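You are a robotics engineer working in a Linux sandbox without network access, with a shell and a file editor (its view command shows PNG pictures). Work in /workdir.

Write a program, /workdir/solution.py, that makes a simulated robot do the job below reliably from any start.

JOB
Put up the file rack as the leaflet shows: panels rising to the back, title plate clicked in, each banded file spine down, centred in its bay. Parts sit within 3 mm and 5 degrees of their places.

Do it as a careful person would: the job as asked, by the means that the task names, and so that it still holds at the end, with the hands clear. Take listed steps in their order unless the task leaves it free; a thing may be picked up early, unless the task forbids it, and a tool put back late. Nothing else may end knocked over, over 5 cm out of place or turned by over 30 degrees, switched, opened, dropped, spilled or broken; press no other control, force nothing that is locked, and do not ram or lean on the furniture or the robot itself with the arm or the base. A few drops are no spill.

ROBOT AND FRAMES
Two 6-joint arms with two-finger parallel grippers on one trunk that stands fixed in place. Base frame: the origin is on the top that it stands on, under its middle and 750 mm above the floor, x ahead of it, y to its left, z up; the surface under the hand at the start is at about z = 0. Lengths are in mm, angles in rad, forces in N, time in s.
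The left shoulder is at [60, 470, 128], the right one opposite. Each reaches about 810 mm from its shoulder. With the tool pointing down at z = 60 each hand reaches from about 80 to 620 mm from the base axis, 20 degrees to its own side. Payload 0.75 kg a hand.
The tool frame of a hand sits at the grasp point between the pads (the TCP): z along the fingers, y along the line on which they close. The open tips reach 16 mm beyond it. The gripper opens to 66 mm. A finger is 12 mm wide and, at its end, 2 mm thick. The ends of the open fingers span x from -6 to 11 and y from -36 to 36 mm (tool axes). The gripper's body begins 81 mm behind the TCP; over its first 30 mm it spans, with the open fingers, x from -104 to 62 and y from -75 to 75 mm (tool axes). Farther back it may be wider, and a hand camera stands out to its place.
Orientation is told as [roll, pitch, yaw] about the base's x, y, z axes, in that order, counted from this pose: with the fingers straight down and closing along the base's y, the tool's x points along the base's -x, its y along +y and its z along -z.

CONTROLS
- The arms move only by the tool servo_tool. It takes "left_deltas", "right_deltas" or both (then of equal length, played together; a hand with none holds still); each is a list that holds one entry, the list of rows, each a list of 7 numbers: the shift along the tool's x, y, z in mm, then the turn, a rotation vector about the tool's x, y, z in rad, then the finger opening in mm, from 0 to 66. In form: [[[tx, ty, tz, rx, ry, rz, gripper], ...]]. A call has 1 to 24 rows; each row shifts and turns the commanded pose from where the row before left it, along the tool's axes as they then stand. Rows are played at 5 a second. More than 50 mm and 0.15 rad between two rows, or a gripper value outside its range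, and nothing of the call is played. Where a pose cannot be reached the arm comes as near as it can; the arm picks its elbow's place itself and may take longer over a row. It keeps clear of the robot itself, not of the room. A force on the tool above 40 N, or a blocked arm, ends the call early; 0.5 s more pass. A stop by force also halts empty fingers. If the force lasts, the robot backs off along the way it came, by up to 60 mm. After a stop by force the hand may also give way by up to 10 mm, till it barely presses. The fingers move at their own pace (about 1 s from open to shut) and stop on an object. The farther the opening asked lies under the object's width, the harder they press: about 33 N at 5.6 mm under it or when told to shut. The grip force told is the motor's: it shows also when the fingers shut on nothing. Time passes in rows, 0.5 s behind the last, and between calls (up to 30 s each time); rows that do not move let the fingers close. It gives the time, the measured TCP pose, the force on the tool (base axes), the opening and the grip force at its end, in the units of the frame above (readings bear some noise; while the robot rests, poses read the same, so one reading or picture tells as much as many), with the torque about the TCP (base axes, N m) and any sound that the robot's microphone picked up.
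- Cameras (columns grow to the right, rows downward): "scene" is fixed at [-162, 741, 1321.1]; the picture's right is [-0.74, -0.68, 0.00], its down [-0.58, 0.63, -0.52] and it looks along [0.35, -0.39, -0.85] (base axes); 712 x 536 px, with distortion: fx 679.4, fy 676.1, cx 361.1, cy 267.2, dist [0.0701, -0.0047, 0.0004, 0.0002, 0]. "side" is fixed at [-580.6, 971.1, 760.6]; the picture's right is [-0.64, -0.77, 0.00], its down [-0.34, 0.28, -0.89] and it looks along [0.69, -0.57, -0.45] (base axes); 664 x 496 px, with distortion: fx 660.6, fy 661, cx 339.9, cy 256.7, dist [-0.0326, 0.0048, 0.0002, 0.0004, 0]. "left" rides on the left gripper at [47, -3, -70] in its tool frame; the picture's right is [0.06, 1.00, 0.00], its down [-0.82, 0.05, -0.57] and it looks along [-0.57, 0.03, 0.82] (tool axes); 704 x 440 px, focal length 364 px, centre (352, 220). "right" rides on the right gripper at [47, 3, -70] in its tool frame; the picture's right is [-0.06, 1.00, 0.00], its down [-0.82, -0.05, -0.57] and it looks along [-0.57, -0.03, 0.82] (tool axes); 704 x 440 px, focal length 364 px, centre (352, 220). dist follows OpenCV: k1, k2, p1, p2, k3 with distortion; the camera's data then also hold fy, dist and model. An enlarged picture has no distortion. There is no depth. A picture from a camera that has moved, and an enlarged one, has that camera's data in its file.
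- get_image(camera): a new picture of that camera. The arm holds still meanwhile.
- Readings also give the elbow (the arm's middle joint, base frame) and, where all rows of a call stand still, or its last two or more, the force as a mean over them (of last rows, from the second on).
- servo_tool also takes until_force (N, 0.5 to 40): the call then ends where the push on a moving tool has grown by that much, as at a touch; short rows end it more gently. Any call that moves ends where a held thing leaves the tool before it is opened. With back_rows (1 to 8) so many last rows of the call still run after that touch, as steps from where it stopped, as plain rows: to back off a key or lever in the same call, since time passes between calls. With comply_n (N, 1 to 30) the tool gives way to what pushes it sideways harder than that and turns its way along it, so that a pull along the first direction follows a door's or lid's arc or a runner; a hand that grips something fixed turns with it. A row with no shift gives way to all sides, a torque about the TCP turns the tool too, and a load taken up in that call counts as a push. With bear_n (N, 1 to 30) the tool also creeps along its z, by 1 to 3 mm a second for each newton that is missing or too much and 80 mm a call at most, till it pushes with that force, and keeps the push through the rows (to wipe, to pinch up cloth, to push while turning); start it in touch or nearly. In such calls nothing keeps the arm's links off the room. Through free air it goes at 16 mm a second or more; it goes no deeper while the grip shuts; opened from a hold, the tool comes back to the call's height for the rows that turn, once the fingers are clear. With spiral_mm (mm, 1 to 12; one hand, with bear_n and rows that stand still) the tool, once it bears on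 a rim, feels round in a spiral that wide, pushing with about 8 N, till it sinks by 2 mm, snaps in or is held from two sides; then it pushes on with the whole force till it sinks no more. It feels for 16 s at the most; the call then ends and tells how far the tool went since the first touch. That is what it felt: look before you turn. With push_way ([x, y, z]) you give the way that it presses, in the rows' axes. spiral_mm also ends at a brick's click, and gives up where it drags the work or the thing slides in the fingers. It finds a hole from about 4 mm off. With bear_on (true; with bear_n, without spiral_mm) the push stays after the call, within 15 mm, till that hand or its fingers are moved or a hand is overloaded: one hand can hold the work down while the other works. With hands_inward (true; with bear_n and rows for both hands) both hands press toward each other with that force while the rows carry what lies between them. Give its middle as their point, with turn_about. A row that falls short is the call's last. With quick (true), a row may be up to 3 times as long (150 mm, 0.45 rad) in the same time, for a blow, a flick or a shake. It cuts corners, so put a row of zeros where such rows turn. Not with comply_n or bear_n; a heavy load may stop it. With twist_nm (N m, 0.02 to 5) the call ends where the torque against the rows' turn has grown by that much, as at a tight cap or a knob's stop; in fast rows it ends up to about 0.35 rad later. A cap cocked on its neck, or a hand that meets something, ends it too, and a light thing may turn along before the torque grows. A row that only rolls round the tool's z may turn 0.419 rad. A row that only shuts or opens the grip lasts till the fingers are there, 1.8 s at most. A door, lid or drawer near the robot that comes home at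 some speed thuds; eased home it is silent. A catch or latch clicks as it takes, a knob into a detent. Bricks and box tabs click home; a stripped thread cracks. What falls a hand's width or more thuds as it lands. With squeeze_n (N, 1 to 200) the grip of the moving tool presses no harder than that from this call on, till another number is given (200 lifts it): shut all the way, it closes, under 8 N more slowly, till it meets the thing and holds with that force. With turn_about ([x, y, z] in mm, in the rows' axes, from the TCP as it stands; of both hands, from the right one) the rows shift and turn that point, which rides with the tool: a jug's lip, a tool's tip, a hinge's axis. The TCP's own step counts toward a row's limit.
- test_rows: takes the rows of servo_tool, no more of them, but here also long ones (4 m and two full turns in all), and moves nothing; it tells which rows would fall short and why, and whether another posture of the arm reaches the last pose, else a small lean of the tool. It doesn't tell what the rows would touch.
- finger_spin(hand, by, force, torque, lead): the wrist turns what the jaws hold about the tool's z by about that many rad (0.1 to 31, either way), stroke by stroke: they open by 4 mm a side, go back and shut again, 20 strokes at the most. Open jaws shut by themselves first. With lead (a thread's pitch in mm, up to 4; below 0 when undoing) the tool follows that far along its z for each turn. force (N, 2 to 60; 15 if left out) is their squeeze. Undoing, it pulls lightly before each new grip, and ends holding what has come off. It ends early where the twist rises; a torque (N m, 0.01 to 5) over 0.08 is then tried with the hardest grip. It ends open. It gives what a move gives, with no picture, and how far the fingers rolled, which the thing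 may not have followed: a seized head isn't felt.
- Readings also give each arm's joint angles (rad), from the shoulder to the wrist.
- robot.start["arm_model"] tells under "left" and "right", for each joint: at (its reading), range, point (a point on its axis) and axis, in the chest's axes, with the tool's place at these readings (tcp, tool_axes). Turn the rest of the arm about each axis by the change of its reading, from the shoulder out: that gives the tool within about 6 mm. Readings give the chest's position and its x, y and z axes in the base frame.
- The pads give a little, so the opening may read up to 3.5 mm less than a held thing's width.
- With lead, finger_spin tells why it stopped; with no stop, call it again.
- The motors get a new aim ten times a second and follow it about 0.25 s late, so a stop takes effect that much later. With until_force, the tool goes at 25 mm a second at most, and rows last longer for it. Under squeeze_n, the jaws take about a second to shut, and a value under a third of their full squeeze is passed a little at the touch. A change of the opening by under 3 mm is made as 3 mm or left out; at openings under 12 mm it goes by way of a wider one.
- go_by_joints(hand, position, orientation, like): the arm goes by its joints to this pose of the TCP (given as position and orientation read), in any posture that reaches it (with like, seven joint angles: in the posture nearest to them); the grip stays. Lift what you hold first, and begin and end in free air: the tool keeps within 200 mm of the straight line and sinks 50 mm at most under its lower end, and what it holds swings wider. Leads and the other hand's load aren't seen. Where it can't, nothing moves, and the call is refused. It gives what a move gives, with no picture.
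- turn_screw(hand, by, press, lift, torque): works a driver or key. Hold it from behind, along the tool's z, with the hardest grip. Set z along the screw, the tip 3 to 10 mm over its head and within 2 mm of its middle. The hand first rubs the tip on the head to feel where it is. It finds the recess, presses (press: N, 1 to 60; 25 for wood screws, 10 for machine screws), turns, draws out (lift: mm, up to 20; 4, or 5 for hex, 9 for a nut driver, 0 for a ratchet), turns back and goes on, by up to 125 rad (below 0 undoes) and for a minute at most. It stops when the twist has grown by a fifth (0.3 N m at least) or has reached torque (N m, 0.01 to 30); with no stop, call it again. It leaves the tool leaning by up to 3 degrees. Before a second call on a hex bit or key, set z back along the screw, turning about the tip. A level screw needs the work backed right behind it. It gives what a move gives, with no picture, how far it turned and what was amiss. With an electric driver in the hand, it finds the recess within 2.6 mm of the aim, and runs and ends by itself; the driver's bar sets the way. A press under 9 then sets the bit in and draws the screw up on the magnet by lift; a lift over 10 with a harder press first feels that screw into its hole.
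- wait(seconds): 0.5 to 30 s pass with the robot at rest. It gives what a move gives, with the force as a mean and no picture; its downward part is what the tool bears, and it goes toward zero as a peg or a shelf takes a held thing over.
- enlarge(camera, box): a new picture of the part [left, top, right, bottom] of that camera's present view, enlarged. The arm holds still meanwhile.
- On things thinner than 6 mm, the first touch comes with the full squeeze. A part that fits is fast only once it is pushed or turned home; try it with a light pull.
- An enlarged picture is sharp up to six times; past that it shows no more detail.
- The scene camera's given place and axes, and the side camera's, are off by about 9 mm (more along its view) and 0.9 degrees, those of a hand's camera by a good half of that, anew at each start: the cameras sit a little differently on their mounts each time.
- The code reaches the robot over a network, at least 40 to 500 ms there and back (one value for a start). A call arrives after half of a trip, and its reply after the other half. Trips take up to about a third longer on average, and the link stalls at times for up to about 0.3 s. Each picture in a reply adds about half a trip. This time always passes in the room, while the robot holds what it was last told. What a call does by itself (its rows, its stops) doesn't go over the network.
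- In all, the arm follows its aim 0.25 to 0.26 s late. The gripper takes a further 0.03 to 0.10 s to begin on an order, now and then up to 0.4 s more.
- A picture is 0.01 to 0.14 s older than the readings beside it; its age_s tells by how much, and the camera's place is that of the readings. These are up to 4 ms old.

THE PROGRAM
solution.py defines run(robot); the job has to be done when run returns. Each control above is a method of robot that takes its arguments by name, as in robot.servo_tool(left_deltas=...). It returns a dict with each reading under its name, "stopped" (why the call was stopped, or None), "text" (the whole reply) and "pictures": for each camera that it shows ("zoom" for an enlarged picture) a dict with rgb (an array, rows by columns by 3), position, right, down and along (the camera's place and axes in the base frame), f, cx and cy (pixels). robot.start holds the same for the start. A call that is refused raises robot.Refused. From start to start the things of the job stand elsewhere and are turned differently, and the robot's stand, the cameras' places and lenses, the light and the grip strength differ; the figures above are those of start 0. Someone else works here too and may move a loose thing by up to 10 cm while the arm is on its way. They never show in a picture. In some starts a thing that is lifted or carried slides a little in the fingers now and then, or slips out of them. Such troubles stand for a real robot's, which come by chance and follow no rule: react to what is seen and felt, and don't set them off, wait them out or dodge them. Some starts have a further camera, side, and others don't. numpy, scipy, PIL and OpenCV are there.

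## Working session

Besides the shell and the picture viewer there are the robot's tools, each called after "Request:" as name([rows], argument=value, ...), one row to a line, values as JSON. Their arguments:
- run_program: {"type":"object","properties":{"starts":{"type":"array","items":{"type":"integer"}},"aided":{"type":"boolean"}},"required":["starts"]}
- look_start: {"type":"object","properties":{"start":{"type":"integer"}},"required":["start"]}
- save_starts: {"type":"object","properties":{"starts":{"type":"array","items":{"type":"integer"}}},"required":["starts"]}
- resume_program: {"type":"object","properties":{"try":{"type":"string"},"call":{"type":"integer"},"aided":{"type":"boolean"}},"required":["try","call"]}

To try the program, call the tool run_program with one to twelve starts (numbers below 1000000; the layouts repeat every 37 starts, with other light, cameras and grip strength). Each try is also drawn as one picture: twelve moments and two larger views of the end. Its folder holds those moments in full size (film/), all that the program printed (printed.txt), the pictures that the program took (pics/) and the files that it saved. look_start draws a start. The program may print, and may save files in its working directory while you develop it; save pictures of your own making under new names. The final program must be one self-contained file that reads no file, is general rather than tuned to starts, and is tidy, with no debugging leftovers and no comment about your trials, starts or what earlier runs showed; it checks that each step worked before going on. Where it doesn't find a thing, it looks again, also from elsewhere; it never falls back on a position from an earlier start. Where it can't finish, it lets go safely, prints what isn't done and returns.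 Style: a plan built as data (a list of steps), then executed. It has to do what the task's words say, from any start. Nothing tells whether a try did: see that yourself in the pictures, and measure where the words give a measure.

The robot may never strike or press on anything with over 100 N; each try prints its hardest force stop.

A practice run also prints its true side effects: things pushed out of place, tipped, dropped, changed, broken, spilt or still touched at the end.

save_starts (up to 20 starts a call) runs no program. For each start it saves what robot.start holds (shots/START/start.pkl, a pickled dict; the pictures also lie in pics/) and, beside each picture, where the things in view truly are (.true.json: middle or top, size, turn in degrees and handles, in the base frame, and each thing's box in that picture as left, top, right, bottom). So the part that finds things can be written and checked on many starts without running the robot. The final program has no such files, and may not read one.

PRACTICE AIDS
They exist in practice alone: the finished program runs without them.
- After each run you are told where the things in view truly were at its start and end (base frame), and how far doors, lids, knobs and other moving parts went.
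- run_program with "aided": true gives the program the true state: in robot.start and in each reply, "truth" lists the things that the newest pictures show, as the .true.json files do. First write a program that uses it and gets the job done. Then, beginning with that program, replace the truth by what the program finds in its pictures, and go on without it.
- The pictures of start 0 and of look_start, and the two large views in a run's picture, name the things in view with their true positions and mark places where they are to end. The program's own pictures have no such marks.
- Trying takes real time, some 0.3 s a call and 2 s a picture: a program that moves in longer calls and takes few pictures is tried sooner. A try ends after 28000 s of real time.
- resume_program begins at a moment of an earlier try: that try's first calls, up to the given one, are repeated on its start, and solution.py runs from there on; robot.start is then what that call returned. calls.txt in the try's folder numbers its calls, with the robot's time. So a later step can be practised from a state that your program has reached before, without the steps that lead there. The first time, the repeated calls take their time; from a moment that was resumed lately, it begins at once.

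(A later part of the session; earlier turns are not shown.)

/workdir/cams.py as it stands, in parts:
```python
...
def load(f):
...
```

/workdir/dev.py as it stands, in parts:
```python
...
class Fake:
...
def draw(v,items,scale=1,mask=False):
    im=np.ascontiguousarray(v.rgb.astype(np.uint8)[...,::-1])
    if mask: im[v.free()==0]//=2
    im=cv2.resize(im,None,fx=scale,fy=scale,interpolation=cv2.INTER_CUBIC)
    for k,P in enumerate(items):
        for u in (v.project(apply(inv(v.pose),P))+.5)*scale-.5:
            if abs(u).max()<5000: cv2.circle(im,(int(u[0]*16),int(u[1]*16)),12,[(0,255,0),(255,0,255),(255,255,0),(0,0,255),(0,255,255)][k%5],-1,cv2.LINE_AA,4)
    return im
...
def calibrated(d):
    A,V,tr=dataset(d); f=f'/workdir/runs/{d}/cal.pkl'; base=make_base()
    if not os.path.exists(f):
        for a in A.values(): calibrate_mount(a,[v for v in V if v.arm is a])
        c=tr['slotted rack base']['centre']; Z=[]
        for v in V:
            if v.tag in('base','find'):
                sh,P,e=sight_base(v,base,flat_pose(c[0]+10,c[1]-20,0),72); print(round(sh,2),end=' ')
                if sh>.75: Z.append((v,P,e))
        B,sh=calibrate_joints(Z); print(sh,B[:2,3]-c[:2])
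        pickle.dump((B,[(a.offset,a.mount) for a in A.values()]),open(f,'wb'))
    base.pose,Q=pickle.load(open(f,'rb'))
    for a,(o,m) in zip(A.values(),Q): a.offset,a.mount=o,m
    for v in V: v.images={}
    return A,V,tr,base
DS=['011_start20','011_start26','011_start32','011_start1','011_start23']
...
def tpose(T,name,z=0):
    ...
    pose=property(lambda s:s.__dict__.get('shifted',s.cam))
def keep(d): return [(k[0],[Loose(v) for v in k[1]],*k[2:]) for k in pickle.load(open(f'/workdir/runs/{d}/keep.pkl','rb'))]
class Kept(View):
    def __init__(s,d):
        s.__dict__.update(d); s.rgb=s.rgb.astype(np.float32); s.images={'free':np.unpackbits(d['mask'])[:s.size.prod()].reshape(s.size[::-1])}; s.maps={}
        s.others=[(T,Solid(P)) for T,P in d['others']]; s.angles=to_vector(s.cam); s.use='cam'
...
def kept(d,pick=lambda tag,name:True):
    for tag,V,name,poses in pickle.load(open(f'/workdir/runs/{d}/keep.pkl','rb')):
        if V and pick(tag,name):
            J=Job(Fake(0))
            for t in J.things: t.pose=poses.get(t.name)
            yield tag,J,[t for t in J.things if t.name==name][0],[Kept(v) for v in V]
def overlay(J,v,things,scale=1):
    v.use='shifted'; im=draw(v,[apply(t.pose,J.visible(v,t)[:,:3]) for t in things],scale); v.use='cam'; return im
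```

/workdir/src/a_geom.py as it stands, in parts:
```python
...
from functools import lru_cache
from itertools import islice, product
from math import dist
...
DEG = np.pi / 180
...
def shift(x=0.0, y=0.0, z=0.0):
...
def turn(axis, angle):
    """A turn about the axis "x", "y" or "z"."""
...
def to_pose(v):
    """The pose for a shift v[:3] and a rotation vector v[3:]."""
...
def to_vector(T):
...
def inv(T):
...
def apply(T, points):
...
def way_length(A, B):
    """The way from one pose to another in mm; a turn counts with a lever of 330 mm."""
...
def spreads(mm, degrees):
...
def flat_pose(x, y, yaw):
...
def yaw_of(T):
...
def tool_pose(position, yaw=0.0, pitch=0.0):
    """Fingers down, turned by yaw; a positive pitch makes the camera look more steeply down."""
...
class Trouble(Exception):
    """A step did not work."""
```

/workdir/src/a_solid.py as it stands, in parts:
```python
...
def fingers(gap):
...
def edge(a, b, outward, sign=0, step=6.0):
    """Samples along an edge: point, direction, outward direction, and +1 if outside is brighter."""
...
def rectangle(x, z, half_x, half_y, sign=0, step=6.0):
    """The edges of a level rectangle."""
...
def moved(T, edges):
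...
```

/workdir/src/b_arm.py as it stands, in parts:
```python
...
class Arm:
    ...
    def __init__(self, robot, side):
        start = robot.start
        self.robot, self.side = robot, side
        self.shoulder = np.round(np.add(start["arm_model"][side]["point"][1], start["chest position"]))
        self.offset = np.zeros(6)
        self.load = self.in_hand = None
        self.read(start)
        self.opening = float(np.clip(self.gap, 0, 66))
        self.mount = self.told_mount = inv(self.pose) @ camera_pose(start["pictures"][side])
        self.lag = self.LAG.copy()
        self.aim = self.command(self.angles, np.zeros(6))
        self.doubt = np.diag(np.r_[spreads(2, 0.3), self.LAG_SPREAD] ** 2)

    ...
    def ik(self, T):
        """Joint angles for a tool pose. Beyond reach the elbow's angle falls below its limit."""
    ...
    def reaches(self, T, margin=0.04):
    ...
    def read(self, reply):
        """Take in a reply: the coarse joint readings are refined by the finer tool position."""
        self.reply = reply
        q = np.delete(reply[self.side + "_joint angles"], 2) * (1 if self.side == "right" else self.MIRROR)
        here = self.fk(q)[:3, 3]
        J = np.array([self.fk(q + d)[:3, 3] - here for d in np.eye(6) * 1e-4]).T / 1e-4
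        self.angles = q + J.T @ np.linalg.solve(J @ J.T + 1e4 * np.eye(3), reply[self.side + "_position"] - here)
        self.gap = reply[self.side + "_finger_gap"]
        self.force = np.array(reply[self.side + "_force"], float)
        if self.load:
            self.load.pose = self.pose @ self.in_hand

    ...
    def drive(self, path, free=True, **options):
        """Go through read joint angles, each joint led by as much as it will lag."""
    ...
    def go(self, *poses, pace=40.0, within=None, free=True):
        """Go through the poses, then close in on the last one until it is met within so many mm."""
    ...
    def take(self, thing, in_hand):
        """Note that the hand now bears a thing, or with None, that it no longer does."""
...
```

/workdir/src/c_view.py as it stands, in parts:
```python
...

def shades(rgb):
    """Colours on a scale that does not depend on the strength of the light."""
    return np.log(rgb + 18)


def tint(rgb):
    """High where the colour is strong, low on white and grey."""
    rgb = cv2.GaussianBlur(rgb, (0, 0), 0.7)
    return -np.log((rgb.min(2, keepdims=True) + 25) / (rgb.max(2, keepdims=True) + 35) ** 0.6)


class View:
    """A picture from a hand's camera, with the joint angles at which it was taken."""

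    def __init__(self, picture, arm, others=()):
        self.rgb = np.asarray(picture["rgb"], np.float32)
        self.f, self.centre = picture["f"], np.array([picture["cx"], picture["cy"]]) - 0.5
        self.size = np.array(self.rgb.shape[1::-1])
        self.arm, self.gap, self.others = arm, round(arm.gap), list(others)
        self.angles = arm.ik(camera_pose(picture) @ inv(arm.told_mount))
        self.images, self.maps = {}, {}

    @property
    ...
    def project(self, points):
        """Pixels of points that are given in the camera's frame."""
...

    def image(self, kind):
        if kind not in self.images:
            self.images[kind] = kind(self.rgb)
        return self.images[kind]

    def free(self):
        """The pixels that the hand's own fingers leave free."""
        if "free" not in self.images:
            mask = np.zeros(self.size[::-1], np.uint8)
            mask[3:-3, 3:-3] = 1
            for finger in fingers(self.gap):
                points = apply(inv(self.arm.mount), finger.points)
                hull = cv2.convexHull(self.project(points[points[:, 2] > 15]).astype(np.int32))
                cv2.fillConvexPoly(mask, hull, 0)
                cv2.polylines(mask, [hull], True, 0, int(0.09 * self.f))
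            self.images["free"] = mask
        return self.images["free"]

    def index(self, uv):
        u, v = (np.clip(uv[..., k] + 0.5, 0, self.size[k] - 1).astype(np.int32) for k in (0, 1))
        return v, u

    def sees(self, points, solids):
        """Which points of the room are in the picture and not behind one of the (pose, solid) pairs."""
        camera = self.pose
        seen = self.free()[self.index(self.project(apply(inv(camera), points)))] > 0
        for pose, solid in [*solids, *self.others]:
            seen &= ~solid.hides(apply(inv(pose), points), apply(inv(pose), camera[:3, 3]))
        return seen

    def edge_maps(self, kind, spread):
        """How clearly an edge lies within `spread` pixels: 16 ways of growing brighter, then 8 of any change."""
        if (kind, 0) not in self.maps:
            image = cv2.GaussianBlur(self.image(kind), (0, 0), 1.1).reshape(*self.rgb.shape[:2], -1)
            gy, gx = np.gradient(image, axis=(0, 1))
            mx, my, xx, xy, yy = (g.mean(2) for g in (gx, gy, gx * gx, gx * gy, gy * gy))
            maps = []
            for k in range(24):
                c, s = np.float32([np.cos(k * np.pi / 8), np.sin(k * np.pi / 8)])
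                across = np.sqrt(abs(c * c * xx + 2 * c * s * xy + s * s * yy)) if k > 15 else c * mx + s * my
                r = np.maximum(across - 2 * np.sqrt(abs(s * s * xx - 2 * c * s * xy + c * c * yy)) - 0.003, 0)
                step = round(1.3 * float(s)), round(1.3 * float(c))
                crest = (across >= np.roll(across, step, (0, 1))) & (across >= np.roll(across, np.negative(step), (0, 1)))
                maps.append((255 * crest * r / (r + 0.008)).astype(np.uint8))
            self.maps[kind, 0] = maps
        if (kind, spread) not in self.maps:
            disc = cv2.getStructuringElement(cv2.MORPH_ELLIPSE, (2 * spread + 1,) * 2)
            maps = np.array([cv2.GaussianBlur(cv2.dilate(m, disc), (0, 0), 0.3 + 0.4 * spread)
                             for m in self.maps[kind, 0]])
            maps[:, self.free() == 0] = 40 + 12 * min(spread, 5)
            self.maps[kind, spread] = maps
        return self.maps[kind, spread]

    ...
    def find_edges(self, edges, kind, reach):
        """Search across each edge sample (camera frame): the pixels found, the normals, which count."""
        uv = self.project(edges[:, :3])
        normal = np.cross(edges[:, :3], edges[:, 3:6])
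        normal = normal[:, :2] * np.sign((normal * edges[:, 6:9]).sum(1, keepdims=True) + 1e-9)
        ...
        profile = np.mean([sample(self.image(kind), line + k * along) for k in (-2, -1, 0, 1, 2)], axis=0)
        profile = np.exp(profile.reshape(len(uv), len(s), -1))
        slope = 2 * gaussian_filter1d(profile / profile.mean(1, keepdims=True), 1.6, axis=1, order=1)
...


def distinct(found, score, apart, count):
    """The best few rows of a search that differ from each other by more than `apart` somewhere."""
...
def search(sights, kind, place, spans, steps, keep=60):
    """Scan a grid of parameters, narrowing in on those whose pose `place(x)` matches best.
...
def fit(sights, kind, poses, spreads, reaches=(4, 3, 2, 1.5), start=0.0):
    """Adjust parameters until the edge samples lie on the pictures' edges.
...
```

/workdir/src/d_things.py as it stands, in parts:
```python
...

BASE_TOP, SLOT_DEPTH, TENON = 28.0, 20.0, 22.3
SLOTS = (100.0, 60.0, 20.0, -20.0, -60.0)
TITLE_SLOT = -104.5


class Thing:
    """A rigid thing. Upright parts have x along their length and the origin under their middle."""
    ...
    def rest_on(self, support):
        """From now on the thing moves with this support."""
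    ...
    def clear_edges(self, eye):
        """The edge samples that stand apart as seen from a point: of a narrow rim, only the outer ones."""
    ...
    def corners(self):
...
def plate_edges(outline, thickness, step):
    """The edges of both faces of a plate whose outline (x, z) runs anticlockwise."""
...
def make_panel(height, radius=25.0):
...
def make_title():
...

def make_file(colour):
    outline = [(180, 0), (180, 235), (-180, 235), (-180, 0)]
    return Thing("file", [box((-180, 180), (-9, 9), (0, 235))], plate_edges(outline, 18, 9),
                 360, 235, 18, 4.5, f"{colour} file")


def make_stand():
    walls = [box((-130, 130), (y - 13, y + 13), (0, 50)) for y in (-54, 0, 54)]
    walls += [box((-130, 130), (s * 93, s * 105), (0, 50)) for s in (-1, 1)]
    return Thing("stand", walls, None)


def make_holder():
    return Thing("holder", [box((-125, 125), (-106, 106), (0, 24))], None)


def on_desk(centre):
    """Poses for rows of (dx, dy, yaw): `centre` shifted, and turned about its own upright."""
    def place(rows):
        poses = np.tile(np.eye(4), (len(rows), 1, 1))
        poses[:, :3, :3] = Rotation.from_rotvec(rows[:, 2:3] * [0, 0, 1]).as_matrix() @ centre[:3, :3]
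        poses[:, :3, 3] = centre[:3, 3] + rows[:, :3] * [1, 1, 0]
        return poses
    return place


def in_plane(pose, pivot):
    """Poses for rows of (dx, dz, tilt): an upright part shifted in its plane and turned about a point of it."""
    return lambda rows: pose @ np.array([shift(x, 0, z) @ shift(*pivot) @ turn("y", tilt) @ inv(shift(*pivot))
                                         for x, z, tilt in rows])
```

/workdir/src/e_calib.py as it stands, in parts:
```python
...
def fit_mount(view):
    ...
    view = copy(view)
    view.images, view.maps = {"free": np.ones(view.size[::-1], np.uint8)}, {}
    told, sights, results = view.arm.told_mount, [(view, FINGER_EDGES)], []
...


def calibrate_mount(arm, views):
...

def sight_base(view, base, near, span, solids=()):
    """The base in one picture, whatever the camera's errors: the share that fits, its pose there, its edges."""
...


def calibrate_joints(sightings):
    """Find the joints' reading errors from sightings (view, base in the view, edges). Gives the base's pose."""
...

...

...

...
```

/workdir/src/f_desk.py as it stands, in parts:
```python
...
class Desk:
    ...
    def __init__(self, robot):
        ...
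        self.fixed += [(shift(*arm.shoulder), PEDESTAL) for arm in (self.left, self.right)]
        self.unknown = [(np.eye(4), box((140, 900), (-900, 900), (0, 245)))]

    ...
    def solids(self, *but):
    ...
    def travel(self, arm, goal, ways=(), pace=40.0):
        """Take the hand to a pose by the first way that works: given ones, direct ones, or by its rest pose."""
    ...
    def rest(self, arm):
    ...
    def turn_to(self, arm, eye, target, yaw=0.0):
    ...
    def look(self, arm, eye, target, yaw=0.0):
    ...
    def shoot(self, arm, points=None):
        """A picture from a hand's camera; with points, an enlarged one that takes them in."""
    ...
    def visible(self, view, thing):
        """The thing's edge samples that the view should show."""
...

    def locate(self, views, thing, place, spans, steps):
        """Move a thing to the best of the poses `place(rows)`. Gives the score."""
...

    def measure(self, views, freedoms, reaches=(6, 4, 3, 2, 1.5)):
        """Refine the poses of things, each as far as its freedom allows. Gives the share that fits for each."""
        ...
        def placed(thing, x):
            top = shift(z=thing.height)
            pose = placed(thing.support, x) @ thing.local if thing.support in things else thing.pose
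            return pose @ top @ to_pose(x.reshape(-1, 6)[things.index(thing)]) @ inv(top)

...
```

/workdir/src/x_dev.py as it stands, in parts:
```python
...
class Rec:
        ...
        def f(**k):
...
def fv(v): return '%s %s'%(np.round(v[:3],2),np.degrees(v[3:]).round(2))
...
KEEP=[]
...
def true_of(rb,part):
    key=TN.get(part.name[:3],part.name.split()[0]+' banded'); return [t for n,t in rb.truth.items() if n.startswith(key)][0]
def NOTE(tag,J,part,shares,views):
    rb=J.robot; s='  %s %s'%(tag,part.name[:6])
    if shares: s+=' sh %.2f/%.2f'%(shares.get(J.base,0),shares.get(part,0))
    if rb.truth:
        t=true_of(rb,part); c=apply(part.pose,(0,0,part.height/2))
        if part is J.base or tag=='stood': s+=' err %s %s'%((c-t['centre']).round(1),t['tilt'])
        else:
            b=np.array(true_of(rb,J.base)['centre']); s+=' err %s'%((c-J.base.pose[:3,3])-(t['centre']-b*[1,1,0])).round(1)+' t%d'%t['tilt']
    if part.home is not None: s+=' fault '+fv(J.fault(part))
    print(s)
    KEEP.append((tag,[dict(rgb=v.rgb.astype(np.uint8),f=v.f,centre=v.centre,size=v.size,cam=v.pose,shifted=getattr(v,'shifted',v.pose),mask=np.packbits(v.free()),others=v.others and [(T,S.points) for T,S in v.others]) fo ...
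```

```bash
cd /workdir && python - <<'E'
p='src/d_things.py'; s=open(p).read()
s=s.replace("BASE_TOP, SLOT_DEPTH, TENON = 28.0, 20.0, 22.3","BASE_TOP, TENON = 28.0, 22.3")
a=s.index("def make_file"); b=s.index("def make_stand")
s=s[:a]+'''def make_file(colour):
    edges = [plate_edges([(180, 0), (180, 235), (-180, 235), (-180, 0)], 18, 9)]
    for y in (-9, 9):
        label = moved(shift(0, y, 198.5) @ turn("x", 90 * DEG), rectangle(0, 0, 50, 17.5, 0, 9))
        edges += [label + [0, 0, 0, 0, 0, 0, 0, np.sign(y), 0, 0]]
    return Thing("file", [box((-180, 180), (-9, 9), (0, 235))], np.vstack(edges), 360, 235, 18, 4.5, f"{colour} file")


'''+s[b:]
s=s.replace("(-106, 106), (0, 24))], None)","(-106, 106), (0, 20))], None)").replace("walls, None)","walls, NO_EDGES)").replace("(0, 20))], None)","(0, 20))], NO_EDGES)")
s=s.replace("TITLE_SLOT = -104.5\n","TITLE_SLOT = -104.3\nNO_EDGES = np.zeros((0, 10))\n")
a=s.index("def on_desk")
s=s[:a]+'''def on_desk(centre):
    """Poses for rows of (dy, dx, yaw): `centre` shifted along its own level axes and turned about the upright."""
    def place(rows):
        poses = np.tile(np.eye(4), (len(rows), 1, 1))
        poses[:, :3, :3] = Rotation.from_rotvec(rows[:, 2:3] * [0, 0, 1]).as_matrix() @ centre[:3, :3]
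        poses[:, :3, 3] = centre[:3, 3] + rows[:, 1::-1] @ turn("z", yaw_of(centre))[:3, :2].T
        return poses
    return place


def in_plane(pose, height):
    """Poses for rows of (dx, dz, tilt): an upright part shifted in its plane and tilted about its top."""
    return lambda rows: pose @ np.array([shift(x, 0, z + height) @ turn("y", tilt) @ shift(z=-height)
                                         for x, z, tilt in rows])


def leaning(pose, height):
    """Poses for rows of (dy,): a plate leaning in its slot, with its top so far to the side."""
    return lambda rows: pose @ np.array([shift(z=10) @ turn("x", -y / (height - 10)) @ shift(z=-10) for y, in rows])
'''
open(p,'w').write(s)

p='src/e_calib.py'; s=open(p).read()
a=s.index("def sight_base"); b=s.index("def calibrate_joints")
s=s[:a]+'''def sight_base(view, base, near, span):
    """The base in one picture, whatever the camera's errors: the share that fits, its pose there, its edges."""
    place, results = on_desk(near), []
    clear = base.clear_edges(apply(inv(near), view.pose[:3, 3]))
    found, _ = search([(view, clear)], shades, place, (span, span, 12 * DEG), (8, 8, 4 * DEG))
    for pitch in (0, -40, 40):
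        rough = place(found[:1])[0] @ shift(pitch, 0, BASE_TOP)
        edges = clear[view.sees(apply(rough @ shift(z=-BASE_TOP), clear[:, :3]), [])]
        if len(edges) > 0.45 * len(clear):
            def seen(x):
                return [inv(view.pose) @ rough @ to_pose(x) @ shift(z=-BASE_TOP)]
            x, shares = fit([(view, edges)], shades, seen, spreads(15, 4), (8, 6, 4, 3, 2, 1.5))
            results.append((shares[0], seen(x)[0], edges))
    return max(results, key=lambda result: result[0], default=(0, None, None))


'''+s[b:]
open(p,'w').write(s)

p='src/c_view.py'; s=open(p).read()
a=s.index("def tint"); b=s.index("class View")
s=s[:a]+s[b:]
# one kind of picture only
s=s.replace('''def shades(rgb):
    """Colours on a scale that does not depend on the strength of the light."""
    return np.log(rgb + 18)


''','')
s=s.replace('''    def image(self, kind):
        if kind not in self.images:
            self.images[kind] = kind(self.rgb)
        return self.images[kind]

''','')
s=s.replace("        self.images, self.maps = {}, {}\n","        self.shades = np.log(self.rgb + 18)\n        self.free, self.maps = self.beside_fingers(), {}\n")
a=s.index("    def free(self)"); b=s.index("    def index(")
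s=s[:a]+'''    def beside_fingers(self):
        """The pixels that the hand's own fingers leave free."""
        mask = np.zeros(self.size[::-1], np.uint8)
        mask[3:-3, 3:-3] = 1
        for finger in fingers(self.gap):
            points = apply(inv(self.arm.mount), finger.points)
            hull = cv2.convexHull(self.project(points[points[:, 2] > 15]).astype(np.int32))
            cv2.fillConvexPoly(mask, hull, 0)
            cv2.polylines(mask, [hull], True, 0, int(0.09 * self.f))
        return mask

'''+s[b:]
s=s.replace("self.free()","self.free").replace("self.image(kind)","self.shades").replace("(kind, 0) not in","0 not in").replace("(kind, spread) not in","spread not in").replace("maps[kind, ","maps[")
s=s.replace("kind, ","").replace(", kind","")
s=s.replace("(0, 0), 1.1).reshape(*self.rgb.shape[:2], -1)","(0, 0), 1.1)").replace("profile = np.exp(profile.reshape(len(uv), len(s), -1))","profile = np.exp(profile)")
open(p,'w').write(s)
for p in ('src/e_calib.py','src/f_desk.py'):
    s=open(p).read(); s=s.replace(" shades,","").replace('view.images, view.maps = {"free": np.ones(view.size[::-1], np.uint8)}, {}','view.free, view.maps = np.ones_like(view.free), {}'); open(p,'w').write(s)

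p='src/f_desk.py'; s=open(p).read()
a=s.index("    def locate("); b=s.index("    def measure(")
s=s[:a]+'''    def riders(self, support):
        return [thing for thing in self.things if thing.support is support]

    def locate(self, views, thing, place, spans, steps):
        """Move a thing, with all that rests on it, to the best of the poses `place(rows)`. Gives the score."""
        sights = [(view, np.vstack([self.visible(view, thing)] + [moved(rider.local, self.visible(view, rider))
                                                                  for rider in self.riders(thing)])) for view in views]
        sights = [sight for sight in sights if len(sight[1]) >= 8]
        if not sights:
            return 0.0
        found, score = search(sights, place, spans, steps)
        thing.pose = place(found[:1])[0]
        return score[0]

'''+s[b:]
s=s.replace("            top = shift(z=thing.height)\n            pose = placed","            pivot = shift(z=0 if thing.support is self.base else thing.height)\n            pose = placed").replace("return pose @ top @ to_pose(x.reshape(-1, 6)[things.index(thing)]) @ inv(top)","return pose @ pivot @ to_pose(x.reshape(-1, 6)[things.index(thing)]) @ inv(pivot)")
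s=s.replace("box((140, 900), (-900, 900), (0, 245))","box((140, 900), (-900, 900), (0, 245))")
open(p,'w').write(s)

p='src/b_arm.py'; s=open(p).read()
s=s.replace("        self.load = self.in_hand = None\n","        self.load = self.in_hand = None\n        self.clicked = False\n")
s=s.replace("        self.force = np.array(reply[self.side + \"_force\"], float)\n","        self.force = np.array(reply[self.side + \"_force\"], float)\n        self.clicked |= bool(re.search(r\"heard:.*(snap|click)\", reply[\"text\"]))\n")
open(p,'w').write(s)
p='src/a_geom.py'; s=open(p).read()
s="import re\n"+s.replace("islice, product","islice, permutations, product"); open(p,'w').write(s)

p='dev.py'; s=open(p).read()
s=s.replace("v.free()","v.free").replace("    for v in V: v.images={}\n","    for v in V: v.free=v.beside_fingers()\n").replace("s.images={'free':np.unpackbits(d['mask'])[:s.size.prod()].reshape(s.size[::-1])}","s.shades=np.log(s.rgb+18); s.free=np.unpackbits(d['mask'])[:s.size.prod()].reshape(s.size[::-1])")
s=s.replace("for t in J.things: t.pose=poses.get(t.name)\n","for t in J.things: t.pose=poses.get(t.name)\n            for t in J.things:\n                if poses.get('on '+t.name): t.rest_on([u for u in J.things if u.name==poses['on '+t.name]][0])\n")
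open(p,'w').write(s)
p='src/x_dev.py'; s=open(p).read()
s=s.replace("v.free()","v.free").replace("{t.name:t.pose for t in J.things}","{**{t.name:t.pose for t in J.things},**{'on '+t.name:t.support.name for t in J.things if t.support}}")
open(p,'w').write(s)
E
cat > src/g_survey.py <<'E'


# ---------------------------------------------------------------- finding the things

# From the back of the rack to its front, as the leaflet shows.
HEIGHTS = (170, 150, 130, 110, 90)
COLOURS = {"yellow": (0.53, 0.46, 0.01), "purple": (0.34, 0.17, 0.49), "orange": (0.66, 0.32, 0.02),
           "blue": (0.02, 0.33, 0.65)}

# Places of the camera, counted from the base, and its yaw in degrees, for calibrating each arm.
STANDS = {"left": [((-110, 60, 390), 0), ((-130, -30, 380), 35), ((-60, 90, 390), 70), ((-190, 60, 380), -50),
                   ((-10, 170, 380), -90), ((-160, 130, 440), -20), ((-40, 30, 430), 20), ((-220, 0, 350), 0)],
          "right": [((-190, -120, 380), -10), ((-130, -150, 390), 40), ((-20, -170, 390), 100), ((-220, -60, 380), 60),
                    ((-60, -130, 390), 20), ((-240, -90, 350), 15), ((-170, -60, 440), 35), ((-110, -90, 370), 70)]}

# How far a thing may be from where it is thought to be, along and about its own axes.
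ON_DESK = np.array([5, 5, 0, 0, 0, 1.5 * DEG])
IN_SLOT = np.array([3, 5, 1, 1.5 * DEG, 0.3 * DEG, 1 * DEG])
IN_HAND = np.array([3, 2, 3, 0.6 * DEG, 1.5 * DEG, 0.8 * DEG])
SETTLED = np.array([0.5, 0.4, 0.2, 0.6 * DEG, 0.1 * DEG, 0.2 * DEG])


class Survey(Desk):
    """The parts of the rack, their places on the base, and the search for them."""

    def __init__(self, robot):
        super().__init__(robot)
        self.panels, self.title = [make_panel(height) for height in HEIGHTS], make_title()
        self.files = [make_file(colour) for colour in COLOURS]
        self.stand, self.holder = make_stand(), make_holder()
        self.things += [*self.panels, self.title, *self.files, self.stand, self.holder]
        for panel, x in zip(self.panels, SLOTS):
            panel.home = flat_pose(x, 0, -90 * DEG) @ shift(z=BASE_TOP - 20)
        self.title.home = flat_pose(TITLE_SLOT, 0, -90 * DEG) @ shift(z=BASE_TOP - 12)
        for file, x in zip(self.files, SLOTS):
            file.home = flat_pose(x - 20, 0, 90 * DEG) @ shift(z=BASE_TOP)

    def spot_base(self, attempt):
        """Roughly where the base stands, from a sweep of the left camera."""
        for y in (200, 80, -40, 320):
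            near = flat_pose(320, y + 40 * attempt, 0)
            view = self.look(self.left, apply(near, (-110 - 30 * attempt, 40, 390)), near[:3, 3])
            share, seen, _ = sight_base(view, self.base, near, 88)
            if share > 0.75:
                return flat_pose(*(view.pose @ seen)[:2, 3], 0)
        raise Trouble("the base is not to be seen")

    def get_bearings(self, attempt):
        """Find the base, and from pictures of it the errors of both arms and their cameras."""
        self.rest(self.right)
        near, sightings = self.spot_base(attempt), []
        for arm in (self.left, self.right):
            views, good = [], []
            for eye, yaw in STANDS[arm.side]:
                views.append(self.look(arm, apply(near, eye), apply(near, (0, 0, BASE_TOP)), yaw * DEG))
                share, seen, edges = sight_base(views[-1], self.base, near, 72)
                if share > 0.78:
                    good.append((views[-1], seen, edges))
                if len(good) == 5:
                    break
            if len(good) < 3:
                raise Trouble(f"the {arm.side} camera does not make out the base")
            calibrate_mount(arm, views)
            sightings += good
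            self.rest(arm)
        self.base.pose, shares = calibrate_joints(sightings)
        print('  cal', shares, self.left.offset / DEG, self.right.offset / DEG)  # DEV
        NOTE('cal', self, self.base, {}, [])  # DEV
        if np.sort(shares)[1] < 0.7:
            raise Trouble("the pictures of the base do not agree")

    def find_files(self, attempt):
        """Find the row of files to the right of the base, and tell them apart by their colours."""
        arm, centre = self.right, self.base.pose @ shift(60, -320, 8)
        views = [self.look(arm, apply(centre, (-270, y + 30 * attempt, 430)), apply(centre, (-50, y, 210)))
                 for y in (-120, 0, 120)]
        slots = [shift(y=y) for y in (-81, -27, 27, 81)]
        tops = np.vstack([moved(slot, edge((-172, y, 235), (172, y, 235), (0, y, 0), 0, 12))
                          for slot in slots for y in (-9, 9)])
        place = on_desk(centre)
        found, _ = search([(view, tops) for view in views], place, (200, 90, 33 * DEG), (8, 30, 3 * DEG))
        middle = place(found[:1])[0]
        self.stand.pose = shift(z=-8) @ middle
        for file, slot in zip(self.files, slots):
            file.pose = middle @ slot
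            file.rest_on(self.stand)
        views += [self.look(arm, apply(middle, (-330, y, 380)), apply(middle, (-130, 0, 160)), yaw_of(middle))
                  for y in (90, -90)]
        self.locate(views, self.stand, on_desk(self.stand.pose), (8, 40, 2 * DEG), (4, 8, 1 * DEG))
        shares = self.measure(views, {self.stand: ON_DESK, **dict.fromkeys(self.files, IN_SLOT / 2)})
        poses, seen = [file.pose for file in self.files], np.array([self.colour(views, file) for file in self.files])
        order = min(permutations(range(4)), key=lambda order: norm(seen[list(order)] - list(COLOURS.values())))
        for file, k in zip(self.files, order):
            file.pose = poses[k]
        print('  files', order, norm(seen[list(order)] - list(COLOURS.values()), axis=1), np.array(list(shares.values())))  # DEV
        for file in self.files: NOTE('found', self, file, {}, views if file is self.files[0] else [])  # DEV
        if norm(seen[list(order)] - list(COLOURS.values()), axis=1).max() > 0.2:
            raise Trouble("the four files are not to be told apart")

    def colour(self, views, file):
        """The shares of red, green and blue on the upper part of a file's covers."""
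        points = apply(file.pose, corners(np.r_[-160:-60:10, 60:110:10], (-9.5, 9.5), (170, 190, 210, 225)))
        pixels = np.vstack([view.rgb[view.index(view.project(apply(inv(view.pose), points)))]
                            [view.sees(points, self.solids())] for view in views] + [np.ones(3)]) + 1
        return np.median(pixels / pixels.sum(1, keepdims=True), axis=0)

    def find_panels(self, attempt):
        """Find the panels to the left of the base by their heights, and the title plate before them."""
        arm, centre = self.left, flat_pose(340, self.base.pose[1, 3] + 335, 0) @ shift(z=5)
        views = [self.look(arm, apply(centre, (-150, y + 25 * attempt, 385)), apply(centre, (-20, y / 2, 90)))
                 for y in (-120, -40, 40, 120)]
        place, choices = on_desk(centre), []
        for panel in self.panels:
            top = panel.edges[panel.edges[:, 2] > panel.height - 45]
            found = search([(view, top) for view in views], place, (240, 96, 9 * DEG), (6, 12, 3 * DEG))
            choices.append(list(zip(*distinct(*found, [12, 500, 1], 3))))
        apart = [choice for choice in product(*choices) if np.diff(sorted(row[0] for row, _ in choice)).min() > 25]
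        if not apart:
            raise Trouble("the five panels are not to be told apart")
        rows = np.array([row for row, _ in max(apart, key=lambda choice: sum(score for _, score in choice))])
        self.holder.pose = place(np.median(rows, axis=0)[None])[0] @ shift(-30, 0, -5)
        for panel, pose in zip(self.panels, place(rows)):
            panel.pose = pose
            panel.rest_on(self.holder)
        shares = self.measure(views, dict.fromkeys(self.panels, IN_SLOT * [1, 1, 1, 2, 1, 1]))
        print('  panels', [round(float(c[0][1]),2) for c in choices], np.array(list(shares.values())))  # DEV
        for part in self.panels: NOTE('found', self, part, {}, views if part is self.panels[0] else [])  # DEV
        if min(shares.values()) < 0.6:
            raise Trouble("not all panels are to be seen")

    def find_title(self, attempt):
        title = self.title
        title.pose = self.holder.pose @ flat_pose(-95, 0, -90 * DEG) @ shift(z=8)
        title.rest_on(self.holder)
        target = apply(title.pose, (0, 0, 30))
        views = [self.look(self.left, target + (x, y, 230 + 30 * attempt), target, 0) for x, y in ((-90, -70), (-60, 60))]
        self.locate(views, title, on_desk(title.pose), (32, 32, 9 * DEG), (4, 4, 3 * DEG))
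        shares = self.measure(views, {title: IN_SLOT})
        NOTE('found', self, title, shares, views)  # DEV
        if shares[title] < 0.6:
            raise Trouble("the title plate is not to be seen")

    def fence(self, _):
        """From now on, keep out of just those parts of the desk that have not been looked at."""
        back = self.base.pose[0, 3] + 135
        self.unknown = [(self.stand.pose, box((-200, 400), (-600, -125), (0, 140))),
                        (self.holder.pose, box((-125, 400), (140, 500), (0, 90))),
                        (np.eye(4), box((back, 900), (self.stand.pose[1, 3] + 200, 900), (0, 270)))]
E
cat > src/h_job.py <<'E'


# ---------------------------------------------------------------- the job

# For each kind of part: the watching camera's place and aim, counted from the base, and its yaw in degrees.
POSTS = {"panel": ((-210, -130, 340), (30, 0, 60), 20), "title": ((-240, -150, 220), (-104, 0, 35), 45),
         "file": ((-250, -110, 330), (0, -10, 120), 10)}


class Job(Survey):
    """The steps of putting up the rack. The left hand sets the parts in while the right one watches."""

    # ---- measuring

    def fault(self, part):
        """How far the middle of a part is from its place: shift and turn in the axes of that place."""
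        middle = shift(z=part.height / 2)
        return to_vector(inv(self.base.pose @ part.home @ middle) @ part.pose @ middle)

    def foot(self, part):
        """Where the left end of a plate's foot is, counted from its place."""
        end = np.array([-min(part.length / 2, 60), 0, 0])
        return apply(inv(self.base.pose @ part.home) @ part.pose, end) - end

    def take_post(self, kind):
        """Bring the right camera to where it sees a part go in, and see that the base has not been moved."""
        eye, target, yaw = POSTS[kind]
        self.turn_to(self.right, apply(self.base.pose, eye), apply(self.base.pose, target), yaw * DEG)
        if self.right.opening:
            self.right.grip(0)
        view, before = self.shoot(self.right), self.base.pose
        score = self.locate([view], self.base, on_desk(before), (112, 112, 32 * DEG), (8, 8, 4 * DEG))
        shares = self.measure([view], self.rack())
        if way_length(before, self.base.pose) > 4 or shares[self.base] < .7: NOTE('POST %.2f' % score, self, self.base, shares, [view])  # DEV

    def rack(self):
        return {self.base: ON_DESK, **dict.fromkeys(self.riders(self.base), SETTLED)}

    def watch(self, part, freedom):
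        """Measure a part that is at or over its place against the base."""
        views = [self.shoot(self.right, thing.corners) for thing in (part, self.base)]
        if part.support is not self.base:
            self.locate(views, part, in_plane(part.pose, part.height), (12, 8, 6 * DEG), (4, 4, 2 * DEG))
        elif part.kind == "panel":
            self.locate(views[:1], part, leaning(self.base.pose @ part.home, part.height), (8,), (2,))
        shares = self.measure(views, {**self.rack(), part: freedom})
        NOTE('watch', self, part, shares, views)  # DEV
        if min(shares[part], shares[self.base]) < 0.55:
            raise Trouble(f"the {part.name} or the base is not where it should be")

    # ---- handling

    def reach_for(self, arm, part, grip, opening):
        """Put the open fingers round a part, with the tool at `grip` in the part's frame."""
        arm.grip(opening)
        self.travel(arm, part.pose @ shift(z=45) @ grip)
        if part.support is not self.base:
            view = self.shoot(arm)
            self.locate([view], part, on_desk(part.pose), (12, 0, 3 * DEG), (2, 1, 1 * DEG))
            shares = self.measure([view], {part: IN_SLOT * [1, 1, 1, 0.3, 1, 1]})
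            NOTE('hover', self, part, shares, [view])  # DEV
            if shares[part] < 0.55:
                raise Trouble(f"the {part.name} is not where it was")
        arm.go(part.pose @ shift(z=27) @ grip, pace=15, within=1.2)
        arm.go(part.pose @ grip, pace=15, within=1.2)

    def grasp(self, arm, part, grip, opening):
        self.reach_for(arm, part, grip, opening)
        arm.grip(0)
        if not -2.5 < arm.gap - part.thickness < 1.5:
            raise Trouble(f"the {part.name} is not between the fingers")
        slip = to_vector(inv(part.pose) @ arm.pose @ inv(grip))
        part.rest_on(None)
        arm.take(part, inv(to_pose(slip * [1, 0, 1, 0, 1, 0]) @ grip))

    def holding(self, arm, pose):
        """The tool pose at which the arm's load has this pose."""
        return pose @ inv(arm.in_hand)

    def lift(self, arm, height, pace):
        arm.go(self.holding(arm, arm.load.pose @ shift(z=height)), pace=pace)

    def release(self, arm, *openings):
        arm.take(None, None)
        for opening in openings:
            arm.grip(opening)
        arm.go(shift(z=45) @ arm.pose, pace=15)

    def over_home(self, part, height, along=0.0, tilt=0.0, aside=0.0):
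        """The left tool's pose with the part over its place, tilted about the left end of its foot."""
        end = shift(-min(part.length / 2, 60))
        return self.holding(self.left, self.base.pose @ part.home @ shift(along, aside, height)
                            @ end @ turn("y", -tilt * DEG) @ inv(end))

    def enter_slot(self, part):
        """Put one corner of the held plate's foot into its slot, then the rest of the foot."""
        arm, rim = self.left, BASE_TOP - part.home[2, 3]
        for _ in range(3):
            arm.go(self.over_home(part, rim + 16, 4, 4), pace=12)
            self.watch(part, IN_HAND)
            arm.go(self.over_home(part, rim + 3, 4, 4), pace=10, within=0.6)
            c0 = self.foot(part)  # DEV
            arm.go(self.over_home(part, rim - 5, 4, 4), pace=8, free=False)
            c1 = self.foot(part)  # DEV
            if self.foot(part)[2] > rim - 2.5:
                arm.drive([arm.ik(self.over_home(part, rim - 5, 4, 4, aside)) - arm.offset
                           for aside in (1, 2, 3, 4, 2, 0, -1, -2, -3, -4, -2, 0)], free=False)
            print('    enter', c0, c1, self.foot(part))  # DEV
            if self.foot(part)[2] < rim - 2.5:
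                arm.go(*(self.over_home(part, rim - depth, along, tilt)
                         for depth, along, tilt in ((5, -2.5, 4), (6, -2.5, 2), (9, -1, 0))), pace=5, free=False)
                return
        raise Trouble(f"the {part.name} does not find its slot")

    def seat(self, part):
        """Take it that a part rests in its place, on the base, as far as what is known allows."""
        fault = self.fault(part)
        part.pose = self.base.pose @ part.home @ (flat_pose(*fault[[0, 1, 5]]) if part.kind == "file" else np.eye(4))
        part.rest_on(self.base)

    def check_plate(self, part):
        self.seat(part)
        self.watch(part, SETTLED + [1, 0, 3, 0, 1 * DEG, 0])
        fault = self.fault(part)
        if abs(fault[[0, 2]]).max() > 2.5 or norm(fault[3:]) > 4.5 * DEG:
            raise Trouble(f"the {part.name} does not sit in its slot")

    # ---- steps

    def lack_of_room(self):
        """How much farther left the base must stand for its files to leave room at the stand."""
        return 132 - apply(inv(self.stand.pose) @ self.base.pose, [(x, -180, 0) for x in (-50, 90)])[:, 1].min()

    def make_room(self, _):
        """Slide the base a little to the left if need be, holding it by the bar between two slots."""
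        arm, grip = self.left, tool_pose((0, 20, BASE_TOP + 9), -90 * DEG)
        way = min(self.lack_of_room(), 42)
        if way < 8:
            return
        self.rest(self.right)
        arm.grip(38)
        self.travel(arm, shift(z=35) @ self.base.pose @ grip)
        view = self.shoot(arm)
        shares = self.measure([view], {self.base: ON_DESK})
        NOTE('room', self, self.base, shares, [view])  # DEV
        goal = self.base.pose @ grip
        arm.go(shift(z=11) @ goal, pace=10, within=0.7)
        arm.go(shift(z=-2) @ goal, pace=6, free=False)
        print('    room', way, (arm.pose - goal)[:3, 3])  # DEV
        if (arm.pose - goal)[2, 3] > 3:
            arm.drive([arm.ik(shift(x, 0, -2) @ goal) - arm.offset for x in (1, 2, 3, 4, 2, 0, -1, -2, -3, -4, -2, 0)],
                      free=False)
        arm.grip(0)
        if not 28 < arm.gap < 36:
            raise Trouble("the fingers have missed the slots")
        start = arm.pose
        arm.go(shift(y=way) @ start, pace=10, free=False)
        arm.go(shift(y=2 * way - (arm.pose - start)[1, 3]) @ start, pace=10, free=False)
        print('    room', arm.gap, (arm.pose - start)[:3, 3])  # DEV
        self.base.pose = shift(*(arm.pose - start)[:2, 3]) @ self.base.pose
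        arm.go(arm.pose, free=False)
        self.release(arm, 38)
        self.rest(arm)
        self.take_post("panel")
        if self.lack_of_room() > 22:
            raise Trouble("the base stands too near to the stand")

    def panel_grip(self, panel):
        return tool_pose((-35, 0, panel.height - 7), 0, (-20 if self.base.pose[1, 3] < 60 else -10) * DEG)

    def put_panel(self, panel, _):
        arm = self.left
        if not arm.load:
            self.grasp(arm, panel, self.panel_grip(panel), 34)
            self.lift(arm, 25, 10)
            self.lift(arm, 140, 30)
        self.take_post("panel")
        hover = self.over_home(panel, 45)
        self.travel(arm, hover, [[shift(-30, 100, 120) @ hover, shift(-10, 30, 70) @ hover]])
        self.enter_slot(panel)
        arm.go(self.over_home(panel, -3), pace=8, free=False)
        print('    in', self.foot(panel))  # DEV
        self.release(arm, 10, 24)
        self.check_plate(panel)

    def put_title(self, title, _):
        arm = self.left
        if not arm.load:
            self.grasp(arm, title, tool_pose((0, 0, title.height + 3)), 24)
            self.lift(arm, 22, 10)
        self.take_post("title")
        self.travel(arm, self.over_home(title, 40))
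        self.enter_slot(title)
        arm.clicked = False
        for depth in range(4, 25, 4):
            arm.go(self.over_home(title, -depth), pace=8, free=False)
            print('    in', self.foot(title), arm.force)  # DEV
            if arm.clicked:
                break
        arm.go(arm.pose, free=False)
        self.release(arm, 16)
        self.check_plate(title)

    def straighten(self, _):
        """Stand up again those panels that lean so far in their slots that their middles are out of place."""
        arm = self.left
        self.travel(arm, self.base.pose @ tool_pose((-20, 200, 300), -90 * DEG, -20 * DEG))
        self.take_post("panel")
        for panel in self.panels[:2]:
            for _ in range(6):
                self.check_plate(panel)
                if abs(self.fault(panel)[1]) < 1.8:
                    break
                self.seat(panel)
                self.reach_for(arm, panel, shift(z=5) @ self.panel_grip(panel), 26)
                arm.grip(0)
                self.release(arm, 10, 22)

    def fetch_file(self, file, _):
        """With the right hand, stand a file on the free desk before the rack, turned as it will go in."""
        arm = self.right
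        spot = flat_pose(112, self.base.pose[1, 3] / 2 + 20, 90 * DEG)
        self.travel(self.left, tool_pose((150, spot[1, 3] + 330, 340), -90 * DEG, -35 * DEG))
        self.grasp(arm, file, tool_pose((0, 0, file.height - 6), 0, -35 * DEG), 33)
        start = file.pose
        arm.go(self.holding(arm, start @ shift(-5, 0, 15)), pace=10)
        arm.go(self.holding(arm, start @ shift(-40, 0, 60)), pace=20)
        y, between = apply(start, (-200, 0, 0))[1], (apply(start, (-200, 0, 0))[1] + spot[1, 3]) / 2
        high = [start @ shift(-70, 0, 170), start @ shift(-100, 0, 275),
                flat_pose(200, y, yaw_of(start) / 2 + 45 * DEG) @ shift(z=280),
                flat_pose(115, between, 90 * DEG) @ shift(z=200)]
        low = [start @ shift(-170, 0, 65), flat_pose(70, y - 30, 30 * DEG) @ shift(z=70),
               flat_pose(95, between, 65 * DEG) @ shift(z=70)]
        self.travel(arm, self.holding(arm, spot @ shift(z=30)),
                    [[self.holding(arm, pose) for pose in way] for way in (high, low)], 30)
        arm.go(self.holding(arm, spot @ shift(z=10)), pace=12, within=1.5)
        arm.go(self.holding(arm, spot @ shift(z=-6)), pace=8, free=False)
        print('    stand', fv(to_vector(inv(spot) @ file.pose)))  # DEV
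        self.release(arm, 60)
        file.pose = flat_pose(*file.pose[:2, 3], yaw_of(file.pose))
        self.rest(arm)

    def file_grip(self, file):
        return tool_pose((0, 0, file.height - 6), np.pi, -35 * DEG)

    def put_file(self, file, _):
        arm = self.left
        self.grasp(arm, file, self.file_grip(file), 60)
        self.lift(arm, 20, 10)
        height = max(panel.height for panel in self.panels if abs(panel.home[0, 3] - file.home[0, 3]) < 30)
        along = next(along for along in range(0, 300, 20) if arm.reaches(self.over_home(file, height, along), 0.1))
        hover = self.over_home(file, height, along)
        self.travel(arm, hover, [[shift(0, along, height + 30) @ arm.pose, shift(-80, 0, 20) @ hover]], 30)
        self.take_post("file")
        self.watch(file, IN_HAND)
        arm.go(self.over_home(file, height - 10, along), pace=10, within=1.5)
        arm.go(self.over_home(file, height - 60, along), self.over_home(file, 14, 10), pace=18)
        self.watch(file, IN_HAND)
        self.centre_file(file)

    def centre_file(self, file):
        """Set the held file down in its bay, again and again until it stands in the middle."""
        arm, standing = self.left, np.array([4, 4, 0.1, 0.4 * DEG, 0.02 * DEG, 1 * DEG])
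        for _ in range(4):
            arm.go(self.over_home(file, 5), pace=8, within=0.6)
            arm.go(self.over_home(file, -4), pace=6, free=False)
            print('    down', fv(self.fault(file)))  # DEV
            self.seat(file)
            self.watch(file, standing)
            if norm(file.local[:2, 3] - file.home[:2, 3]) < 1.1:
                break
        self.release(arm, 27)
        self.seat(file)
        self.watch(file, standing)


def run(robot):
    robot = Rec(robot)  # DEV
    job = Job(robot)
    plan = [(job.get_bearings,), (job.find_files,), (job.find_panels,), (job.find_title,), (job.fence,),
            (job.make_room,), *((job.put_panel, panel) for panel in job.panels), (job.put_title, job.title),
            (job.straighten,), *((step, file) for file in job.files for step in (job.fetch_file, job.put_file))]
    try:
        for step, *parts in plan:
            print(step.__name__, robot.n, job.left.reply['time'], round(time.process_time()))  # DEV
            step(*parts, 0)
        job.rest(job.left); job.rest(job.right)
    except Trouble as trouble:
        print(trouble)
    finally:  # DEV
        pickle.dump(KEEP, open('keep.pkl', 'wb'))  # DEV
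E
python - <<'E'
p='/workdir/src/x_dev.py'; s=open(p).read()
a=s.index("def NOTE"); b=s.index("    KEEP.append")
s=s[:a]+'''def NOTE(tag,J,part,shares,views):
    rb=J.robot; s='  %s %s'%(tag,part.name[:6])
    if shares: s+=' sh %.2f/%.2f'%(shares.get(J.base,0),shares.get(part,0))
    if getattr(rb,'truth',0):
        t=true_of(rb,part); c=apply(part.pose,(0,0,part.height/2)); b=np.array(true_of(rb,J.base)['centre'])*[1,1,0]
        if part is J.base: s+=' err %s'%((c-b)[:2].round(1))
        else: s+=' err %s'%((c-J.base.pose[:3,3])-(t['centre']-b)).round(1)+' t%d'%t['tilt']
        if part.support is J.base: s+=' lean '+''.join(str(int(true_of(rb,p)['tilt'])) for p in J.panels if p.support is J.base)
    if tag=='watch': s+=' fault '+fv(J.fault(part))
    print(s)
'''+s[b:]
open(p,'w').write(s)
E
cat > t2.py <<'E'
from dev import *
# offline check of the survey's picture work on the stored views
for d in DS:
    A,V,tr,base=calibrated(d); off=base.pose@inv(tpose(tr,'slotted'))
    print(d,[round(sight_base(v,base,shift(20,-30)@base.pose,72)[0],2) for v in V if v.tag in('base','find')])
    rb=Fake(0); rb.truth=tr; J=Job(rb); J.base.pose=base.pose
    for tag,f in(('files',J.find_files),('panels',J.find_panels)):
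        vs=[v for v in V if v.tag==tag]; it=iter(vs[::-1]*2); J.look=lambda *a:next(it)
        try: f(0)
        except Trouble as t: print(t)
E
python t2.py 2>&1 | cut -c1-120 | sed 's/np.float64//g' | paste -sd' ' | sed 's/011_/\n/g; s/  */ /g; s/found//g'
```

```text
start20 [(0.99), (0.95), (0.94), (0.99), (0.99), (0.97), files (2, 0, 3, 1) [0.14 0.1 0.01 0.35] [0. 0.72 0.71 0.97 0.77]  yellow err [-2.4 2.3 -0.5] t0  purple err [-2.2 0.3 -0.4] t0  orange err [-1.9 -1.2 -0.5] t0  blue f err [-1.7 -0.7 -0.6] t0 the four files are not to be told apart panels [0.39, 0.45, 0.48, 0.42, 0.53] [0.69 0.95 0.98 0.96 0.95]  170 mm err [-0.6 2.8 0.5] t4  150 mm err [-1.9 0.7 0.3] t0  130 mm err [-1.1 0.1 0.1] t0  110 mm err [-2.2 0.7 0.2] t0  90 mm err [-1.2 0.4 -0.1] t0 
start26 [(0.93), (0.9), (0.95), (0.96), (0.99), (0.95), files (2, 0, 3, 1) [0.03 0.09 0.02 0.27] [0. 0.79 0.79 0.88 0.84]  yellow err [-3.5 -1.3 -0.5] t0  purple err [-3.9 -0.3 -0.2] t0  orange err [-3.3 -1.6 -0.4] t0  blue f err [-4. -0.4 -0.2] t0 the four files are not to be told apart panels [0.38, 0.39, 0.36, 0.45, 0.5] [0.63 0.91 0.97 0.95 0.95]  170 mm err [2.2 3.3 0.5] t4  150 mm err [ 1.5 -0.1 0.4] t0  130 mm err [ 0.7 -0.4 -0.1] t0  110 mm err [1.9 0.1 0.4] t0  90 mm err [ 1.1 -0.3 -0.2] t0 
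start32 [(1.0), (1.0), (0.99), (0.99), (0.96), (0.95), n files (2, 0, 3, 1) [0.06 0.07 0.19 0.31] [0. 0.77 0.79 0.72 0.88]  yellow err [ 3.9 -0.2 -0.7] t0  purple err [ 4.7 0.6 -0.4] t0  orange err [ 4.3 -0.6 -0.2] t0  blue f err [ 3.8 0.3 -0.3] t0 the four files are not to be told apart panels [0.42, 0.54, 0.51, 0.47, 0.59] [0.73 0.94 0.96 0.97 0.98]  170 mm err [0. 3.8 0. ] t4  150 mm err [-1.3 1.2 -0.3] t0  130 mm err [-0.5 0.6 -0. ] t0  110 mm err [-1.6 1.3 -0.3] t0  90 mm err [-0.8 0.8 -0.3] t0 
start1 [(0.93), (0.99), (0.96), (0.95), (0.97), (0.96), files (2, 0, 3, 1) [0.11 0.04 0.06 0.3 ] [0. 0.78 0.76 0.84 0.78]  yellow err [ 0.6 -0.3 -0.7] t0  purple err [ 0.8 -1.1 -0.4] t0  orange err [ 0.7 0.7 -0.2] t0  blue f err [ 1.3 -0.3 -0.4] t0 the four files are not to be told apart panels [0.38, 0.41, 0.51, 0.48, 0.57] [0.63 0.94 0.96 0.97 0.98]  170 mm err [0.9 5.2 0.6] t4  150 mm err [0.6 0.6 0.3] t0  130 mm err [0.5 0.1 0.1] t0  110 mm err [ 0.6 0.8 -0.1] t0  90 mm err [ 0.7 0.3 -0.1] t0 
start23 [(0.93), (0.92), (0.97), (0.97), (0.92), (0.96), files (2, 0, 3, 1) [0.07 0.05 0.01 0.05] [0. 0.78 0.87 0.84 0.85]  yellow err [ 1.8 2.8 -0. ] t0  purple err [ 1.5 -0.3 -1. ] t0  orange err [ 0.9 -0.7 -0.8] t0  blue f err [ 0.1 -0.7 0.1] t0 panels [0.37, 0.42, 0.45, 0.45, 0.46] [0.58 0.92 0.93 0.9 0.92]  170 mm err [0.8 5.7 0.2] t4  150 mm err [-1.8 0.4 0.7] t0  130 mm err [-2. 0.1 0.4] t0  110 mm err [-1.2 0.7 0.5] t0  90 mm err [-1.7 0.4 0.5] t0 not all panels are to be seen
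```

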